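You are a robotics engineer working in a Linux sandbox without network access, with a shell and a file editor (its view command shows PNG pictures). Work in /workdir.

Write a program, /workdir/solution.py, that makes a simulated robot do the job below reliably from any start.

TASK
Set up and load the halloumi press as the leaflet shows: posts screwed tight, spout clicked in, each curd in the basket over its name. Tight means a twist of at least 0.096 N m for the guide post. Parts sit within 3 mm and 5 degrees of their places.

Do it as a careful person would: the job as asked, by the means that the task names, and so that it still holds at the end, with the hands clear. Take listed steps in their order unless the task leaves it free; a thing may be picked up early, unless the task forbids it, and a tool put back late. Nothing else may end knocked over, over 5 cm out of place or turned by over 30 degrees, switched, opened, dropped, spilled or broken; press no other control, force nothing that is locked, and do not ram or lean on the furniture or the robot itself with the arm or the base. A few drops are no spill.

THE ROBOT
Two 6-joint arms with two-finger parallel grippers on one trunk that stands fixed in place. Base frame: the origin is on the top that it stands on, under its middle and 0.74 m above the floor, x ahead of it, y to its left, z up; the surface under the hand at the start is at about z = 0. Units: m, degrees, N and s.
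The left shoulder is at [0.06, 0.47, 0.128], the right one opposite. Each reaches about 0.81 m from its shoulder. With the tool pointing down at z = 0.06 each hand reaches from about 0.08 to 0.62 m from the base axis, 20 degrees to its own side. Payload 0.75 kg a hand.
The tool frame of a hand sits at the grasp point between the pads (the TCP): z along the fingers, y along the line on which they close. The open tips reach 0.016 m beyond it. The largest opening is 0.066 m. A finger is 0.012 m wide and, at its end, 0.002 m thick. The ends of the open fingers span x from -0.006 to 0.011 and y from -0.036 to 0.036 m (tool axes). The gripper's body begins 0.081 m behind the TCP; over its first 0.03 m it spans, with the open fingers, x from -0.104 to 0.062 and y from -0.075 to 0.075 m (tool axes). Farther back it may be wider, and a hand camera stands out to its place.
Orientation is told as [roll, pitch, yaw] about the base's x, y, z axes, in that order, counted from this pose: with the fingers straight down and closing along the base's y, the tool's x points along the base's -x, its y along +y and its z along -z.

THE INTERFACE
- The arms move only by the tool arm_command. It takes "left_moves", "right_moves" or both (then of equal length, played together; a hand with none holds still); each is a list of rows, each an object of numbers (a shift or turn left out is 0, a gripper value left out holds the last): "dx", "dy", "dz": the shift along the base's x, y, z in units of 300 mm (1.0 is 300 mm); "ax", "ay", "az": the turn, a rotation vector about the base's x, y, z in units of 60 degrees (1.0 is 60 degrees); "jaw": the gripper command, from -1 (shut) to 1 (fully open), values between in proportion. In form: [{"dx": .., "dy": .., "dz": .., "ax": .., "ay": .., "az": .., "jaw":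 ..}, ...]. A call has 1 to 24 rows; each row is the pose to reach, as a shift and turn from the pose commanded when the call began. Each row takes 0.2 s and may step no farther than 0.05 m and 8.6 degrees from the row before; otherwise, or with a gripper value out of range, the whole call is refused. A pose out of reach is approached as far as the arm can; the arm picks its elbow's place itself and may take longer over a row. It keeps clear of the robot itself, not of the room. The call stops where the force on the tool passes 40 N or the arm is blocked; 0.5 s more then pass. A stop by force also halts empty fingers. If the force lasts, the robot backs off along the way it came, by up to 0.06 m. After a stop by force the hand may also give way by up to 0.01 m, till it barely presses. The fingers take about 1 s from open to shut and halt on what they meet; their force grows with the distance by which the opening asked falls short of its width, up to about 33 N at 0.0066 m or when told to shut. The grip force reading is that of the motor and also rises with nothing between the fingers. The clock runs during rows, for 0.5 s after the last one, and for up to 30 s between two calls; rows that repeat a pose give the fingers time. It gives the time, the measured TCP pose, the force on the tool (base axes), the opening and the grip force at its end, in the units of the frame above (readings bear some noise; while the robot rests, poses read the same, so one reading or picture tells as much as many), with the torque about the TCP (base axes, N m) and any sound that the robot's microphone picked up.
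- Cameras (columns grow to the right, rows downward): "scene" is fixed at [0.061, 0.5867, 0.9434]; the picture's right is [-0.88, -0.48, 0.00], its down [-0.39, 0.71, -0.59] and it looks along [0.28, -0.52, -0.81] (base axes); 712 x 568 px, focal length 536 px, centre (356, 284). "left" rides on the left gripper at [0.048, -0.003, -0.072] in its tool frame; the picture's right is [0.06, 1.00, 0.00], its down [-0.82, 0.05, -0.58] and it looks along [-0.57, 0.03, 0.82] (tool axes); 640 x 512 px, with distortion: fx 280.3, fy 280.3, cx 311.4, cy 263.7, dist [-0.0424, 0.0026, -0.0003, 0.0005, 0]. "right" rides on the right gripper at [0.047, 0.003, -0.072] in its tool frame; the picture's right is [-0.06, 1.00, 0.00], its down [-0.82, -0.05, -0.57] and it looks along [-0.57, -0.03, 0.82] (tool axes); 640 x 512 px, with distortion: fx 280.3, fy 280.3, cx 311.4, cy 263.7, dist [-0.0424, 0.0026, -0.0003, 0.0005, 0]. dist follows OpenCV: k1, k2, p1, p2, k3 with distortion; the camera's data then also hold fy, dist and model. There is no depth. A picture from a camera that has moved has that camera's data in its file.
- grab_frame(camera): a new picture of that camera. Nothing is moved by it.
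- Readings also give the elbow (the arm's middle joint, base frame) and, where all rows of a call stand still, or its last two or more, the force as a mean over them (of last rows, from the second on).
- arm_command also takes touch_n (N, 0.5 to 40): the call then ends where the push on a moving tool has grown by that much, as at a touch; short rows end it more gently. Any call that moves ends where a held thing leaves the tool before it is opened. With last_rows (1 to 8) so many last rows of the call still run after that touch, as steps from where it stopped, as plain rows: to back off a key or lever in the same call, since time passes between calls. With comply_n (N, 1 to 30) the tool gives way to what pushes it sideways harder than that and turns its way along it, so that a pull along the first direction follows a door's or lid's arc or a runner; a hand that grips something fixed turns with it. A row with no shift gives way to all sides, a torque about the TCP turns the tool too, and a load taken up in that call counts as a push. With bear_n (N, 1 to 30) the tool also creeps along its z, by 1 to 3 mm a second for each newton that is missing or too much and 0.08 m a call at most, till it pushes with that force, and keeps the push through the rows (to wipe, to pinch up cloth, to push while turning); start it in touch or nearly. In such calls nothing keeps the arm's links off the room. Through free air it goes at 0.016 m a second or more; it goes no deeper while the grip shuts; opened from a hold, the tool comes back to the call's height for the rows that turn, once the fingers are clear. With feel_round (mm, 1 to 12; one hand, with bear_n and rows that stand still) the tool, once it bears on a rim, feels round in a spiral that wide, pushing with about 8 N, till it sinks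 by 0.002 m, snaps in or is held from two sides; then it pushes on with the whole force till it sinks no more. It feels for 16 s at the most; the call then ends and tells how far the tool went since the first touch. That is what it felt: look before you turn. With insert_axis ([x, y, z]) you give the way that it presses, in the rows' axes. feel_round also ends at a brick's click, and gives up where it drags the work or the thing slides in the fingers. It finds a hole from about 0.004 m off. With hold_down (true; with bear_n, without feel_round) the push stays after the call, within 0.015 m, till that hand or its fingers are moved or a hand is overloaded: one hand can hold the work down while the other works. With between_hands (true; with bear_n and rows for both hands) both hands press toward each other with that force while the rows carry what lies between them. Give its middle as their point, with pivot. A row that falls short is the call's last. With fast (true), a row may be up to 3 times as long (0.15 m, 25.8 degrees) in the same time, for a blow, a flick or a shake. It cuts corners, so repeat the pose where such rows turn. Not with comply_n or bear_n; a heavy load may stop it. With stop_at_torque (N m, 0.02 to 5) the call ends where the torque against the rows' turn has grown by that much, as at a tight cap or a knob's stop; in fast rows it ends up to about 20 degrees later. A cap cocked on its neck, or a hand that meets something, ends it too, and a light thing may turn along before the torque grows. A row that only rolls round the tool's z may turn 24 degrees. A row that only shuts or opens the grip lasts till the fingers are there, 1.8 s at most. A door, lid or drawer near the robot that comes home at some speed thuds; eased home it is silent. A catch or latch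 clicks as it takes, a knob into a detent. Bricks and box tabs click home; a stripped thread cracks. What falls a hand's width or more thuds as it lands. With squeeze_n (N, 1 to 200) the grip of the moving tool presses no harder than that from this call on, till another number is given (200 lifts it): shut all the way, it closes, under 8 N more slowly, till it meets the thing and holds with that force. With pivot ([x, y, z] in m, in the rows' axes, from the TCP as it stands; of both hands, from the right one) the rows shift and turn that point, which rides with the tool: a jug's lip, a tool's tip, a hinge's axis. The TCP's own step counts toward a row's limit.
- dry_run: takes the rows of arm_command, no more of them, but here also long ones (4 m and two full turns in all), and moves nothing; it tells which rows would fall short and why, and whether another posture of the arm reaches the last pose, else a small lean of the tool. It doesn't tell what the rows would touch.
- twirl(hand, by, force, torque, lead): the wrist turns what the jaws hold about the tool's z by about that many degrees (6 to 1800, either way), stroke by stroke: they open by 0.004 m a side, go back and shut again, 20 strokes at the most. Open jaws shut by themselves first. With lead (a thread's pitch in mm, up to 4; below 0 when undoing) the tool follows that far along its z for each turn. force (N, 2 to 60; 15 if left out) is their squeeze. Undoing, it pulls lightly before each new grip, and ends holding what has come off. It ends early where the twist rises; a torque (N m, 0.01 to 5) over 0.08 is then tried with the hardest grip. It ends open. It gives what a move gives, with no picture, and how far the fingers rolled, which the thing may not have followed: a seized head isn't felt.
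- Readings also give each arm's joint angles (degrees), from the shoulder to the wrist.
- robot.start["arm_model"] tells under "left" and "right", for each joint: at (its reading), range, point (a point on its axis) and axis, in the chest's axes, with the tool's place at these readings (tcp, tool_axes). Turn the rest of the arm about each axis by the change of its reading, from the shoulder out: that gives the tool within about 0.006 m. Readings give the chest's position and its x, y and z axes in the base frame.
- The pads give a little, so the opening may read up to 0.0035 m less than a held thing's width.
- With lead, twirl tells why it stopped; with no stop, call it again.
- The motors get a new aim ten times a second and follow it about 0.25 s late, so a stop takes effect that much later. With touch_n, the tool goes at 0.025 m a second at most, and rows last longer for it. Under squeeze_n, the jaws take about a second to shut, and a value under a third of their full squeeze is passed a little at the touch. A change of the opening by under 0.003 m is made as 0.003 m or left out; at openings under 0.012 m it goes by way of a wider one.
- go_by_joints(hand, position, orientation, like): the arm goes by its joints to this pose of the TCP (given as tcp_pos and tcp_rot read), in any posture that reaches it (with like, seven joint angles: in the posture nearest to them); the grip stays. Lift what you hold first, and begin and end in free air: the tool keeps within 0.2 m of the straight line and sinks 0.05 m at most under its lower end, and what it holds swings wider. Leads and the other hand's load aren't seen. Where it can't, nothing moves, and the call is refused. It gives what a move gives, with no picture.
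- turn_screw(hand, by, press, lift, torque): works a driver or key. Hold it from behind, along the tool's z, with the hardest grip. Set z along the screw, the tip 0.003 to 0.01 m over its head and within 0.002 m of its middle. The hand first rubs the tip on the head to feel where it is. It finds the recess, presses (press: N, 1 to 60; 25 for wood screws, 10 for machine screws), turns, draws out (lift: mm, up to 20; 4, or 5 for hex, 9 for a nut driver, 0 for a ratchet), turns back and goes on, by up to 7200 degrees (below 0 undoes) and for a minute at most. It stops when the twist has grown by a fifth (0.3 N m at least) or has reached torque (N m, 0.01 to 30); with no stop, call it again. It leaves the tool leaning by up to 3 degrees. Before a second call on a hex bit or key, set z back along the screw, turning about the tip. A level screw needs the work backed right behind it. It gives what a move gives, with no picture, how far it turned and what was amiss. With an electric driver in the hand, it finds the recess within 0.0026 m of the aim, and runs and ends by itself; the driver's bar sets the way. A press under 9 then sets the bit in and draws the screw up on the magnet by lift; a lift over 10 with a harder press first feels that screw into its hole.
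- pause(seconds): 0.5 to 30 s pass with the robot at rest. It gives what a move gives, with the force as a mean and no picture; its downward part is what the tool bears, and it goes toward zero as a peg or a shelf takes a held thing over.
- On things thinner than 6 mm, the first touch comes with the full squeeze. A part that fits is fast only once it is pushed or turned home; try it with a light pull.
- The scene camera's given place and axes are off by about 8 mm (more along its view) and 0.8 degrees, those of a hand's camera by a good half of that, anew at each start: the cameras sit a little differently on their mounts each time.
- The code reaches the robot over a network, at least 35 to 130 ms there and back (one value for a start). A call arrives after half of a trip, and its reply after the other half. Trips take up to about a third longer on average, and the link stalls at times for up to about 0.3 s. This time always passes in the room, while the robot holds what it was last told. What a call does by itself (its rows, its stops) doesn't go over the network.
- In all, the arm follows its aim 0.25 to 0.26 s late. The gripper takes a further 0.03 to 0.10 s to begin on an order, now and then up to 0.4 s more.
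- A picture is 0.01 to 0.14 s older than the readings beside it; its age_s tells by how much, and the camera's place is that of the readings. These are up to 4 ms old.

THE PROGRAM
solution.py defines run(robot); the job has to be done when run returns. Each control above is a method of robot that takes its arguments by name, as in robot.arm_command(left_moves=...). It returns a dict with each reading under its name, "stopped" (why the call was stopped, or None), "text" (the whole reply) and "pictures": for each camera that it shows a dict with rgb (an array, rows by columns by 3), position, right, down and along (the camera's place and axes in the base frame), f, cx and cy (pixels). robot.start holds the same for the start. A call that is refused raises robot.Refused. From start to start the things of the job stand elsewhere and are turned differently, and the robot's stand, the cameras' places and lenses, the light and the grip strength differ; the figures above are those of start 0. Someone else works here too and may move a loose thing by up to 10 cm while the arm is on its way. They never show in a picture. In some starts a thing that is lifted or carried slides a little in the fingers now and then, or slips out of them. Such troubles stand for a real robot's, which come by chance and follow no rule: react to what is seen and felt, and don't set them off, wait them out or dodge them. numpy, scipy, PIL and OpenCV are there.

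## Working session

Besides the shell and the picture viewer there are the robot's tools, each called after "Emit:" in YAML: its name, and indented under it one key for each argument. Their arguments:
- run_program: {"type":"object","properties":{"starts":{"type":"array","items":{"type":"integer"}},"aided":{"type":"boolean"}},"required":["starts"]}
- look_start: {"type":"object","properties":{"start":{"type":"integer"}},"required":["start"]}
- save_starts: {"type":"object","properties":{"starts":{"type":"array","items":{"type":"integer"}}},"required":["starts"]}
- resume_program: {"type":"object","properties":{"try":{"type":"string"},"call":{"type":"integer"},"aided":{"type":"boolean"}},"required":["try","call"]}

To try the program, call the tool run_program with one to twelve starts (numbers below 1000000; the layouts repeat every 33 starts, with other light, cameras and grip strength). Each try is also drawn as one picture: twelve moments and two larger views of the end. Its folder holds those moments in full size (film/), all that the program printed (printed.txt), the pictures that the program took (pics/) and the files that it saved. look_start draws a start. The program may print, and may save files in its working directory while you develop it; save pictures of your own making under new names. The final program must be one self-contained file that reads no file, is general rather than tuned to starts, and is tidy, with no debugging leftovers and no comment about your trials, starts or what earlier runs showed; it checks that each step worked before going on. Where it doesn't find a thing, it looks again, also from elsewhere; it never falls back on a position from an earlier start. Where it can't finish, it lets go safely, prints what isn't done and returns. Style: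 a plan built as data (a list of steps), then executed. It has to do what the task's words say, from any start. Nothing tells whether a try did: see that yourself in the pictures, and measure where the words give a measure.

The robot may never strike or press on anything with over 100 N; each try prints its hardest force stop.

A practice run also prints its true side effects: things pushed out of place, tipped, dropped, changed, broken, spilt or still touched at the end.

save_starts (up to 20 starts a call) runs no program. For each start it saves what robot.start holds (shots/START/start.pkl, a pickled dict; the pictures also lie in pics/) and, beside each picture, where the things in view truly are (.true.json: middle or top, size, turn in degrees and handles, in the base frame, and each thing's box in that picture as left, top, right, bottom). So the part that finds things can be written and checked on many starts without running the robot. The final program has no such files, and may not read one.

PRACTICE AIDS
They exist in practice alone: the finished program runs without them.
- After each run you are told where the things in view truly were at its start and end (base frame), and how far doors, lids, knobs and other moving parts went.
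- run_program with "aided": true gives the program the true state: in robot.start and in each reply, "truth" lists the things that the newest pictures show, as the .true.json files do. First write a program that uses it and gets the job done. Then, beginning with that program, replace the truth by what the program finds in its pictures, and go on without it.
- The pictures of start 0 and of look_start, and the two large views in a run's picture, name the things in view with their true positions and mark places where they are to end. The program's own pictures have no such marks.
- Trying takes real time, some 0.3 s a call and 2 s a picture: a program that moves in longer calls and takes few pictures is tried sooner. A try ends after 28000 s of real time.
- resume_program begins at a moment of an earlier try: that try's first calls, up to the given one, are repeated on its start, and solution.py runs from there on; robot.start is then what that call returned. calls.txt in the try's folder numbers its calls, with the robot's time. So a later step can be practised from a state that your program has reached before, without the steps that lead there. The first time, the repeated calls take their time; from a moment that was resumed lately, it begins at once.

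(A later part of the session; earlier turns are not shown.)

```bash
cd /workdir && cat src/d_arm.py src/e_calibration.py
```

```text
# ----------------------------------------------------------------------- arms

WEIGHTS = 9.81 * np.array([0, 0, 0.86, 0, 0.51, 0.65])
COMPLIANCE = np.array([0, 0.17, 0.15, 0.6, 0.4, 0]) * DEG
FRICTION = np.array([0.27, 0.2, 0.25, 0.03, 0.08, 0.05]) * DEG
FRICTION_PER_SAG = 0.3
WAKE_UP = np.array([0, 0, 0, 0, 0, 0.9]) * DEG
WIDEST = 0.066
ROW_SHIFT, ROW_TURN = 0.03, 6 * DEG
PATH_ROWS = 18


def camera_pose(picture):
    return pose(picture["position"], orthonormal(np.c_[picture["right"], picture["down"], picture["along"]]))


class Arm:
    """One arm, in true angles and poses. Its moves make up for the sag and friction of its joints."""

    def __init__(self, robot, hand):
        model, chest = robot.start["arm_model"][hand], np.array(robot.start["chest position"])
        self.robot, self.hand = robot, hand
        self.shoulder = self.told_shoulder = np.round(chest + model["point"][1], 3)
        self.offsets, self.load, self.jaw, self.mounts_seen = np.zeros(6), 0.0, WIDEST, []
        self.friction, self.table_tint = FRICTION, np.zeros(3, np.float32)
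        self.cargo, self.held, self.shunned, self.clicked = None, None, [], False
        self.read(robot.start)
        self.mount = self.told_mount = inverse(self.tool) @ camera_pose(robot.start["pictures"][hand])
        self.command = self.reading + self.sag(self.reading)

    def read(self, reply):
        axes = Rotation.from_euler("xyz", reply[self.hand + "_tcp_rot"], degrees=True).as_matrix() @ tool_axes(0)
        self.reading = backward(self.told_shoulder, pose(reply[self.hand + "_tcp_pos"], axes))
        self.opening = reply[self.hand + "_gripper_width"]
        self.reply = reply
        if self.cargo:
            self.cargo.pose = self.tool @ self.held

    def hold(self, thing):
        """From now on the thing's pose rides with the tool."""
        self.cargo, self.held = thing, inverse(self.tool) @ thing.pose

    @property
    def cargo_skin(self):
        return apply(self.held, self.cargo.shape.skin[::3]) if self.cargo else np.zeros((0, 3))

    @property
    def q(self):
        return self.reading + self.offsets

    @property
    def tool(self):
        return self.tool_at(self.q)

    def tool_at(self, q):
        return forward(self.shoulder, q)[0]

    def line(self, A, B):
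        """Joint angles along the straight line from A to B, or None where it leaves the arm's reach."""
        twist = twist_between(A, B)
        count = 2 + int(max(norm(twist[:3]) / 0.008, norm(twist[3:]) / (3 * DEG)))
        path = np.array([backward(self.shoulder, nudged(A, twist * share)) for share in np.linspace(0, 1, count)])
        return path if within_limits(path[1:], 5 * DEG) and np.abs(np.diff(path, axis=0)).max() < 30 * DEG else None

    @property
    def holding(self):
        return self.jaw == 0 and self.opening > 5 * MM

    @property
    def twist(self):
        """The torque on the tool about the upright, with the joints' friction."""
        return self.reply[self.hand + "_moment"][2]

    def sag(self, q):
        """By how much the command has to lead the joints so that they bear the arm and its load."""
        T, points, axes = forward(self.shoulder, q)
        levers = np.cross(axes[:, None], np.vstack([points, T[:3, 3]]) - points[:, None])[..., 2]
        return COMPLIANCE * (np.triu(levers) @ np.r_[WEIGHTS, self.load])

    def send(self, commands, **options):
        start, rows = forward(self.shoulder, self.command)[0], []
        jump = twist_between(start, forward(self.shoulder, commands[0])[0])
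        lead_in = np.linspace(self.command, commands[0], 2 + int(norm(jump[:3]) / 0.04 + norm(jump[3:]) / (8 * DEG)))
        for command in [*lead_in[1:], *commands[1:]]:
            twist = twist_between(start, forward(self.shoulder, command)[0]) / np.repeat([0.3, 60 * DEG], 3)
            rows.append(dict(zip(("dx", "dy", "dz", "ax", "ay", "az"), twist.tolist()), jaw=2 * self.jaw / WIDEST - 1))
        try:
            self.read(self.robot.arm_command(**{self.hand + "_moves": rows}, **options))
        except self.robot.Refused as refusal:
            raise Trouble(f"a move of the {self.hand} arm was refused: {refusal}")
        self.command = commands[-1]
        self.clicked |= any(sound in self.reply["text"] for sound in ("snap", "click"))
        if self.reply["stopped"] or "out of reach" in self.reply["text"]:
            self.command = self.reading + self.sag(self.reading)
            self.balk(self.reply["stopped"] or "out of reach")

    def balk(self, reason):
        """Gives up a move. Unless that is for a lost load, later plans shun the posture."""
        if "left the tool" in reason:
            self.jaw = self.opening
        else:
            self.shunned.append(self.q)
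        raise Trouble(f"the {self.hand} arm was stopped: {reason}")

    def relax(self):
        self.send([self.reading + self.sag(self.reading)] * 2)

    def drive(self, targets, free=True, relax=True):
        """One call through the targets. After a move through free air, the miss corrects the next commands."""
        start, targets, way, commands = self.reading, targets - self.offsets, np.zeros(6), []
        for q, step in zip(targets, np.diff([start, *targets], axis=0)):
            way, sag = np.where(np.abs(step) > 0.01 * DEG, np.sign(step), way), self.sag(q)
            commands.append(q + sag + way * (self.friction + FRICTION_PER_SAG * np.abs(sag)))
        rest = targets[-1] + sag
        self.send(commands + [commands[-1] + WAKE_UP, commands[-1] - WAKE_UP, rest + WAKE_UP, rest] * relax)
        if free:
            miss, slid = (targets[-1] - self.reading).clip(-DEG, DEG), np.abs(targets[-1] - start) > DEG
            self.command = self.command - 0.4 * np.abs(way) * miss
            self.friction = np.clip(self.friction + 0.1 * slid * way * miss, 0, 3 * FRICTION)

    def follow(self, path, pace=1.0, free=True):
        """Runs along a path of joint angles, easing in and out."""
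        path = np.array(path)
        tools = [self.tool_at(q) for q in path]
        twists = np.array([twist_between(a, b) for a, b in zip(tools, tools[1:])])
        rows = np.maximum(norm(twists[:, :3]) / ROW_SHIFT, norm(twists[:, 3:]) / ROW_TURN)
        clock = np.r_[0, np.cumsum(rows / pace + 1e-6)]
        calls = int(clock[-1] / (PATH_ROWS - 3)) + 1
        span = clock[-1] / calls
        speeds = np.ones(int(span) + 1) if span < 2 else np.r_[0.3, 0.7, np.ones(int(span) - 1), 0.6, 0.25, 0.08]
        for call in range(calls):
            times = span * (call + np.cumsum(speeds) / speeds.sum())
            self.drive(np.array([np.interp(times, clock, joint) for joint in path.T]).T, free)

    def glide(self, T, pace=1.0, free=True):
        path = self.line(self.tool, T)
        if path is None:
            raise Trouble(f"the {self.hand} arm has no straight way there")
        self.follow(path, pace, free)

    def miss(self, T, tip):
        """The twist that would take the tool to T, with its shift measured at the tip, a point of the tool."""
        return twist_between(self.tool @ pose(tip), T @ pose(tip))

    def inch(self, T, tip, arc, free=True):
        """A step of a few millimetres. The wrist stands in for the sticky waist and elbow where it can."""
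        tool, points, axes = forward(self.shoulder, self.q)
        weights = np.repeat([1, 0.02], 3)
        slopes, miss = np.c_[np.cross(axes, apply(tool, tip) - points), axes], self.miss(T, tip)
        for moving in ([1, 3, 4, 5], [0, 1, 3, 4, 5], [1, 2, 3, 4, 5], [0, 1, 2, 3, 4, 5]):
            step = np.zeros(6)
            step[moving] = np.linalg.lstsq((slopes[moving] * weights).T, miss * weights, rcond=1e-3)[0]
            if norm((miss - step @ slopes)[3:]) < 0.75 * arc:
                break
        self.drive(self.q + step * [[0.6], [1]], free)

    def settle(self, T, tip, within=0.8 * MM, arc=1.2 * DEG):
        """Corrects the pose in free air till the tip is off by no more than that, or twice as much in height."""
        for attempt in range(12):
            miss, lenience = self.miss(T, tip), 1.2 ** max(attempt - 3, 0)
            off = norm(miss[:3] * [1, 1, 0.5])
            if off < within * lenience and norm(miss[3:]) < arc * lenience:
                return
            if attempt >= 3 and off > 4 * MM:
                break
            if norm(miss[:3]) > 6 * MM or norm(miss[3:]) > 3 * DEG:
                self.glide(T, 0.3)
            else:
                self.inch(T, tip, arc)
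        self.relax()
        self.balk("it is held up")

    def grip(self, opening, **limit):
        self.jaw = float(np.clip(opening, 0, WIDEST))
        self.send([self.command] * 3, **limit)

    def press(self, force):
        """Bears down where the tool stands, harder and harder, till a click has been heard."""
        q, load = self.q, self.load
        try:
            for self.load in -np.arange(10, force + 1, 5):
                if not self.clicked:
                    self.drive(q[None], free=False)
        finally:
            self.load = load

    def look(self):
        picture = self.robot.grab_frame(camera=self.hand)["pictures"][self.hand]
        told_tool = forward(self.told_shoulder, self.reading)[0]
        self.mounts_seen.append(inverse(told_tool) @ camera_pose(picture))
        return View(self, picture, camera_pose(picture))


# ---------------------------------------------------------------- calibration
# Joint offsets and camera mounts, by bundle adjustment of features that several pictures share.

ARM_DOUBT = np.r_[[2 * DEG] * 6, [8 * MM] * 3, [0.5 * DEG] * 3]
PICTURE_DOUBT = np.repeat([0.2 * MM, 0.03 * DEG], 3)
TABLE_DOUBT = 3 * MM


def features_of(view):
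    sift = cv2.SIFT_create(1500, contrastThreshold=0.015, enable_precise_upscale=True)
    marks, looks = sift.detectAndCompute(cv2.cvtColor(view.rgb, cv2.COLOR_RGB2GRAY), view.clear_mask())
    if len(marks) < 2:
        return np.zeros((2, 2)), np.zeros((2, 128), np.float32)
    return view.undistort([mark.pt for mark in marks]), np.sqrt(looks / looks.sum(1, keepdims=True))


def matches_between(first, second):
    distance = np.sqrt(2 - 2 * (first[1] @ second[1].T).clip(0, 1))
    nearest, ranked = distance.argmin(1), np.partition(distance, 1, axis=1)
    mutual = distance.argmin(0)[nearest] == np.arange(len(nearest))
    kept = np.flatnonzero(mutual & (ranked[:, 0] < 0.8 * ranked[:, 1]))
    if len(kept) >= 15:
        agree = cv2.findEssentialMat(first[0][kept], second[0][nearest[kept]], np.eye(3), cv2.USAC_MAGSAC, 0.999, 0.003)[1]
        if agree is not None and agree.sum() >= 15:
            return np.c_[kept, nearest[kept]][agree[:, 0] > 0]
    return np.zeros((0, 2), int)


def feature_tracks(views):
    """For each sighting of a shared feature: the picture, the feature, and its ray in the camera's axes."""
    features = [features_of(view) for view in views]
    first = np.cumsum([0] + [len(rays) for rays, _ in features])
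    stances = np.array([np.r_[view.eye + 0.2 * view.pose[:3, 2], 0.1 * view.pose[:3, 2]] for view in views])
    pairs = {tuple(sorted((i, j))) for i, stance in enumerate(stances) for j in norm(stances - stance).argsort()[1:15]}
    links = np.vstack([matches_between(features[i], features[j]) + first[[i, j]] for i, j in sorted(pairs)])
    graph = sparse.coo_matrix((np.ones(len(links)), links.T), shape=(first[-1],) * 2)
    track = sparse.csgraph.connected_components(graph, directed=False)[1]
    picture = np.repeat(np.arange(len(views)), np.diff(first))
    sightings = np.bincount(track)
    pictures = np.bincount(np.unique(np.c_[track, picture], axis=0)[:, 0])
    kept = ((sightings >= 2) & (sightings == pictures))[track]
    rays = np.vstack([rays for rays, _ in features])
    return picture[kept], np.unique(track[kept], return_inverse=True)[1], rays[kept]


def sums_by(index, values):
    sums = np.zeros((index.max() + 1, *values.shape[1:]))
    np.add.at(sums, index, values)
    return sums


def triangulate(cameras, track, rays):
    ways = unit(np.einsum("nij,nj->ni", cameras[:, :3, :3], np.c_[rays, np.ones(len(rays))]))
    across = np.eye(3) - ways[:, :, None] * ways[:, None]
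    return np.linalg.solve(sums_by(track, across) + 1e-9 * np.eye(3), sums_by(track, across @ cameras[:, :3, 3:]))[..., 0]


def calibrate(arms, views):
    """Sets each arm's offsets and mount, with the table at z = 0. Gives the median error in pixels."""
    for arm in arms:
        seen = [twist_between(arm.told_mount, mount) for mount in arm.mounts_seen]
        arm.told_mount = nudged(arm.told_mount, np.median(seen, 0))
    for view in views:
        view.locate()
    picture, track, rays = feature_tracks(views)
    doubt = np.r_[np.tile(ARM_DOUBT, len(arms)), np.tile(PICTURE_DOUBT, len(views)), TABLE_DOUBT]
    errors, size = np.zeros(len(doubt)), 6 * len(views)
    for k, arm in enumerate(arms):
        errors[12 * k:12 * k + 12] = np.r_[arm.offsets, twist_between(arm.told_mount, arm.mount)]
    for round_, scale in enumerate([30, 20, 10, 10, 5, 5, 3, 2, 1, 1, 0.6, 0.5, 0.5, 0.5, 0.5, 0.5]):
        cameras, chain = [], np.c_[np.zeros((size, 12 * len(arms))), np.eye(size), np.arange(size) % 6 == 2]
        for i, view in enumerate(views):
            at = 12 * arms.index(view.arm)
            tool, points, axes = forward(view.arm.told_shoulder + errors[-1] * UP, view.reading + errors[at:at + 6])
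            camera = tool @ nudged(view.arm.told_mount, errors[at + 6:at + 12])
            cameras.append(nudged(camera, errors[12 * len(arms) + 6 * i:][:6]))
            chain[6 * i:6 * i + 6, at:at + 12] = np.c_[np.c_[np.cross(axes, camera[:3, 3] - points), axes].T,
                                                       np.kron(np.eye(2), tool[:3, :3])]
        cameras = np.array(cameras)[picture]
        if round_ in (0, 2, 4, 6):
            marks = triangulate(cameras, track, rays)
        reach = marks[track] - cameras[:, :3, 3]
        local = np.einsum("nji,nj->ni", cameras[:, :3, :3], reach)
        depth = local[:, 2:].clip(0.02)
        miss = (local[:, :2] / depth - rays) * views[0].focal
        weight = ((0.04 < depth) & (depth < 1.5)) / np.hypot(1, norm(miss)[:, None] / scale) / max(0.6 * scale, 0.3)
        by_mark = np.concatenate([np.broadcast_to(np.eye(2), (len(rays), 2, 2)), -(local[:, :2] / depth)[..., None]], 2)
        by_mark = by_mark @ cameras[:, :3, :3].transpose(0, 2, 1) * (weight * views[0].focal / depth)[..., None]
        slopes = np.concatenate([-by_mark, np.cross(by_mark, reach[:, None]), by_mark], 2)
        columns = np.c_[6 * picture[:, None] + np.arange(6), size + 3 * track[:, None] + np.arange(3)]
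        jacobian = sparse.csr_matrix((slopes.ravel(), np.repeat(columns, 2, 0).ravel(), np.arange(2 * len(rays) + 1) * 9))
        hessian, gradient = (jacobian.T @ jacobian).tocsr(), jacobian.T @ (miss * weight).ravel()
        blocks = sums_by(track, by_mark.transpose(0, 2, 1) @ by_mark) + 100 * np.eye(3)
        if round_ >= 10:
            height = marks[:, 2]
            sure = (np.linalg.inv(blocks)[:, 2, 2] < (2 * MM) ** 2) & (np.abs(height) < (8 if round_ < 13 else 3) * MM)
            pull = sure / (MM ** 2 + height ** 2)
            blocks[:, 2, 2] += pull
            gradient[size + 2::3] += pull * height
        loose = sparse.bsr_matrix((np.linalg.inv(blocks), np.arange(len(marks)), np.arange(len(marks) + 1))).tocsr()
        coupling = hessian[:size, size:]
        reduced = (hessian[:size, :size] - coupling @ loose @ coupling.T).toarray()
        step = -np.linalg.solve(chain.T @ reduced @ chain + np.diag(doubt ** -2),
                                chain.T @ (gradient[:size] - coupling @ (loose @ gradient[size:])) + errors / doubt ** 2)
        errors += step
        marks -= (loose @ (gradient[size:] + coupling.T @ (chain @ step))).reshape(-1, 3)
    for k, arm in enumerate(arms):
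        arm.offsets, arm.mount = errors[12 * k:12 * k + 6], nudged(arm.told_mount, errors[12 * k + 6:12 * k + 12])
        arm.shoulder = arm.told_shoulder + errors[-1] * UP
    for view in views:
        view.locate()
    return float(np.median(norm(miss)))
```

```bash
cd /workdir && cat src/c_sight.py
```

```text
# ------------------------------------------------------- pictures and fitting

OPPONENT = np.array([[0.3, 0.5, 0.2], [1.2, -1.2, 0.0], [0.5, 0.5, -1.0]], np.float32)
TINT = np.array([[0.3, 0.5, 0.2], [1, -1, 0], [0, 1, -1]], np.float32)
NEAR_PLANE = 0.01


@dataclass(eq=False)
class Thing:
    kind: str
    pose: np.ndarray
    flavour: str = ""
    placed: bool = False
    lost: bool = False

    @property
    def shape(self):
        return SHAPES[self.kind]

    @property
    def centre(self):
        return apply(self.pose, self.shape.centre)

    @property
    def marks(self):
        """A few points spread over it."""
        return apply(self.pose, self.shape.skin[::40])

    @property
    def turns(self):
        """Whether a turn about the upright changes its look."""
        return self.kind in ("beam", "spout") or abs(self.pose[2, 2]) < 0.7

    @property
    def tipped(self):
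        return bool(lean(self.pose) > 30 * DEG)


class Assembly:
    """The edges and triangles of things that move as one, in the frame of the first."""

    def __init__(self, things):
        parts = [(thing.shape, inverse(things[0].pose) @ thing.pose) for thing in things]
        self.points = np.concatenate([apply(T, shape.points) for shape, T in parts])
        self.triangles = np.concatenate([apply(T, shape.triangles) for shape, T in parts])
        self.tangents = np.concatenate([shape.tangents @ T[:3, :3].T for shape, T in parts])
        self.normals = np.concatenate([shape.normals @ T[:3, :3].T for shape, T in parts])
        self.crease = np.concatenate([shape.crease for shape, _ in parts])
        self.rough = np.concatenate([shape.rough for shape, _ in parts])
        self.centre = things[0].shape.centre
        self.radius = norm(self.points - self.centre).max()


class View:
    """One picture of a hand's camera. Its place follows the arm's present calibration."""

    def __init__(self, arm, picture, told_pose):
        self.arm, self.told_pose, self.opening, self.rgb = arm, told_pose, arm.opening, picture["rgb"]
        self.focal = np.array([picture["f"], picture.get("fy", picture["f"])])
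        self.centre = np.array([picture["cx"], picture["cy"]])
        self.dist = np.array(picture.get("dist", np.zeros(5)), float)
        self.size = np.array(self.rgb.shape[1::-1])
        self.colour = cv2.GaussianBlur(self.rgb.astype(np.float32), (0, 0), 0.6) @ OPPONENT.T
        self.locate()

    def locate(self):
        self.reading = backward(self.arm.told_shoulder, self.told_pose @ inverse(self.arm.told_mount))
        self.stand_at(self.arm.tool_at(self.reading + self.arm.offsets))

    def stand_at(self, tool):
        self.tool, self.pose = tool, tool @ self.arm.mount
        self.eye = self.pose[:3, 3]

    def project(self, points):
        local = (points - self.eye) @ self.pose[:3, :3]
        flat = local[..., :2] / np.maximum(local[..., 2:], 1e-3)
        x, y = np.moveaxis(flat.clip(-2.2, 2.2), -1, 0)
        r = x * x + y * y
        k1, k2, p1, p2, k3 = self.dist
        gain = 1 + r * (k1 + r * (k2 + r * k3))
        return np.stack([x * gain + 2 * p1 * x * y + p2 * (r + 2 * x * x),
                         y * gain + 2 * p2 * x * y + p1 * (r + 2 * y * y)], -1) * self.focal + self.centre

    def undistort(self, pixels):
        K = np.array([[self.focal[0], 0, self.centre[0]], [0, self.focal[1], self.centre[1]], [0, 0, 1]])
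        return cv2.undistortPoints(np.asarray(pixels, float).reshape(-1, 1, 2), K, self.dist)[:, 0]

    def inside(self, pixels, border=4):
        return ((pixels > border) & (pixels < self.size - 1 - border)).all(-1)

    def sample(self, pixels, image=None):
        image = self.colour if image is None else image
        return cv2.remap(image, pixels.astype(np.float32), None, cv2.INTER_LINEAR, borderMode=cv2.BORDER_REPLICATE)

    def finger_poses(self):
        return {side: self.tool @ pose((0, side * self.opening / 2, 0)) for side in FINGERS}

    def clear_mask(self):
        """1 where the fingers don't cover the picture."""
        mask = np.ones(self.rgb.shape[:2], np.uint8)
        for side, T in self.finger_poses().items():
            for loft in FINGERS[side].lofts:
                cv2.fillConvexPoly(mask, cv2.convexHull(self.project(apply(T, loft)).astype(np.int32)), 0)
        return cv2.erode(mask, np.ones((7, 7), np.uint8))

    def shows(self, points):
        """The pixels of a grid of points, and whether each lies in the picture, clear of the fingers."""
        pixels = self.project(points)
        ahead = (points - self.eye) @ self.pose[:3, 2] > NEAR_PLANE
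        return pixels, ahead & self.inside(pixels) & (self.sample(pixels, self.clear_mask()) > 0)

    def tint(self, pixels):
        """Lightness, redness and yellowness, against those of the table top."""
        return np.log(self.sample(pixels, self.rgb).astype(np.float32) + 10) @ TINT.T - self.arm.table_tint

    def hidden(self, points, bodies):
        """Which points lie behind one of the bodies, given as (shape, pose)."""
        rays = points - self.eye
        reach = norm(rays)
        rays = rays / reach[:, None]
        hidden = np.zeros(len(points), bool)
        for shape, T in bodies:
            middle = apply(T, shape.centre) - self.eye
            along = (rays @ middle).clip(0, reach)
            near = np.flatnonzero(norm(middle - rays * along[:, None]) < shape.radius)
            if len(near):
                corners = apply(T, shape.triangles) - self.eye
                sides = np.cross(corners, np.roll(corners, -1, 1))
                volume = (sides[:, 0] * corners[:, 2]).sum(1)
                sides, volume = sides[volume < 0], volume[volume < 0]
                share = (rays[near] @ sides.reshape(-1, 3).T).reshape(len(near), -1, 3)
                hit = (share <= 0).all(2) & (share.sum(2) * (reach[near, None] - MM) < volume)
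                hidden[near] |= hit.any(1)
        return hidden

    def outline(self, shape, T, others=(), most=400):
        """Indices of the shape's edge samples that this picture should show."""
        facing = np.einsum("nkd,nd->nk", shape.normals, apply(inverse(T), self.eye) - shape.points) > 0
        index = np.flatnonzero((facing[:, 0] != facing[:, 1]) | (shape.crease & facing.any(1)))
        points = apply(T, shape.points[index])
        index = index[self.inside(self.project(points)) & ((points - self.eye) @ self.pose[:3, 2] > NEAR_PLANE)]
        index = index[::1 + len(index) // (2 * most)]
        bodies = [(shape, T), *[(FINGERS[s], F) for s, F in self.finger_poses().items()],
                  *[(other.shape, other.pose) for other in others]]
        return index[~self.hidden(apply(T, shape.points[index]), bodies)]

    def across(self, points, tangents):
        """Pixels of edge samples, the edges' normals there, and pixels moved along these per metre."""
        pixels = self.project(points)
        slopes = np.stack([self.project(points + 1e-4 * axis) - pixels for axis in np.eye(3)], -1) / 1e-4
        normals = unit(np.einsum("nkd,nd->nk", slopes, tangents))[:, ::-1] * [1, -1]
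        return pixels, normals, np.einsum("nk,nkd->nd", normals, slopes)

    def edge_strength(self, pixels, normals, reach):
        """Edge contrast, in 0..1, at half-pixel steps from -reach to reach across each edge."""
        steps = np.arange(-2 * reach - 2, 2 * reach + 3) / 2
        line = pixels[:, None] + normals[:, None] * steps[:, None]
        along = normals[:, None, ::-1] * [1.2, -1.2]
        profile = (self.sample(line - along) + self.sample(line) + self.sample(line + along)) / 3
        slope = norm(profile[:, 3:-1] - profile[:, 1:-3]) / (profile[:, 2:-2, 0] + 30)
        return slope / (slope + 0.06)

    def find_edges(self, pixels, normals, reach):
        """The offset of the nearest clear edge across each sample, and its contrast."""
        strength = self.edge_strength(pixels, normals, reach)
        left, mid, right = strength[:, :-2], strength[:, 1:-1], strength[:, 2:]
        offsets = np.arange(1 - 2 * reach, 2 * reach) / 2
        merit = ((mid >= left) & (mid > right)) * mid ** 2 * np.exp(-(offsets / reach) ** 2)
        pick = np.arange(len(pixels)), merit.argmax(1)
        fine = (left - right)[pick] / np.minimum(4 * (left - 2 * mid + right)[pick], -1e-6)
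        return offsets[pick[1]] + fine.clip(-0.25, 0.25), mid[pick] * (merit[pick] > 0)


def lattice(play, radius, most=6000):
    """Evenly spaced twists from minus to plus each column of play, and the step between them at that radius."""
    sizes, step = norm(play[:3].T) + radius * norm(play[3:].T), 0.8 * MM
    while np.prod(2 * np.rint(sizes / step) + 1) > most:
        step *= 1.1
    steps = [np.arange(-n, n + 1) / max(n, 1) for n in np.rint(sizes / step)]
    return np.stack(np.meshgrid(*steps), -1).reshape(-1, 6) @ play.T, step


def search(shape, T, views, play, others):
    """The nudge of T, within the play, that lays the most edges on edges in the pictures."""
    twists, step = lattice(play, 0.6 * shape.radius)
    scores = np.zeros(len(twists))
    for view in views:
        index = view.outline(shape, T, others, 120)
        if len(index) < 10:
            continue
        points = apply(T, shape.points[index])
        pixels, normals, slopes = view.across(points, shape.tangents[index] @ T[:3, :3].T)
        moves = twists @ np.c_[slopes, np.cross(points - T[:3, 3], slopes)].T
        reach = int(min(np.abs(moves).max(), 60)) + 2
        width = 1 + 2 * int(np.median(norm(slopes) * (step / 2 + shape.rough[index])))
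        strength = cv2.blur(cv2.dilate(view.edge_strength(pixels, normals, reach), np.ones((1, width))), (width + 2, 1))
        steps = np.rint(2 * (moves + reach)).astype(int).clip(0, 4 * reach)
        scores += strength[np.arange(len(index)), steps].sum(1)
    return nudged(T, twists[scores.argmax()])


def refine(shape, T, views, prior, doubt, others):
    """Least-squares fit of the pose to the pictures' edges, starting from T.

    The columns of doubt are the twists by which the prior pose may be off.
    Gives the pose and the share of the expected edges that were found there.
    """
    stiffness = np.linalg.inv(doubt @ doubt.T + 1e-12 * np.eye(6))
    for round_, reach in enumerate((4, 3, 2, 2)):
        if round_ % 2 == 0:
            outlines = [view.outline(shape, T, others) for view in views]
        if sum(map(len, outlines)) < 15:
            return T, 0.0
        samples = []
        for view, index in zip(views, outlines):
            if len(index):
                points = apply(T, shape.points[index])
                pixels, normals, slopes = view.across(points, shape.tangents[index] @ T[:3, :3].T)
                stray = shape.rough[index] * norm(slopes)
                samples.append((np.c_[slopes, np.cross(points - T[:3, 3], slopes)], stray,
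                                *view.find_edges(pixels, normals, reach + round(np.median(stray)))))
        rows, stray, offsets, contrast = map(np.concatenate, zip(*samples))
        step, error = np.zeros(6), twist_between(T, prior)
        for _ in range(4):
            miss = offsets - rows @ step
            weight = contrast ** 2 / (1 + 4 * stray ** 2) / (1 + (miss / (0.3 * reach + 2 * stray)) ** 2) ** 2
            step = np.linalg.solve((rows.T * weight) @ rows + stiffness,
                                   (rows.T * weight) @ offsets + stiffness @ error)
        T = nudged(T, step)
        found = float(np.mean((np.abs(miss) < np.hypot(1, 1.5 * stray)) * np.clip(contrast / 0.4, 0, 1) ** 2))
    return T, found


def best_fit(shape, T, views, doubt, plays, others):
    """The fit within the doubt round T, or one within a wider play where that comes out clearly better."""
    best = refine(shape, T, views, T, doubt, others)
    for play in plays:
        wider = refine(shape, search(shape, T, views, play, others), views, T, np.c_[doubt, play / 3], others)
        if wider[1] > best[1] + 0.04:
            best = wider
    return best


def spread_of(x=0.0, y=0.0, z=0.0, roll=0.0, pitch=0.0, yaw=0.0, axes=np.eye(3), pivot=np.zeros(3)):
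    """Twists, as columns, of so many millimetres along the axes and degrees about them, round the pivot."""
    twists = np.block([[axes, np.cross(pivot, axes.T).T], [np.zeros((3, 3)), axes]])
    return twists * np.r_[np.array([x, y, z]) * MM, np.array([roll, pitch, yaw]) * DEG]
```

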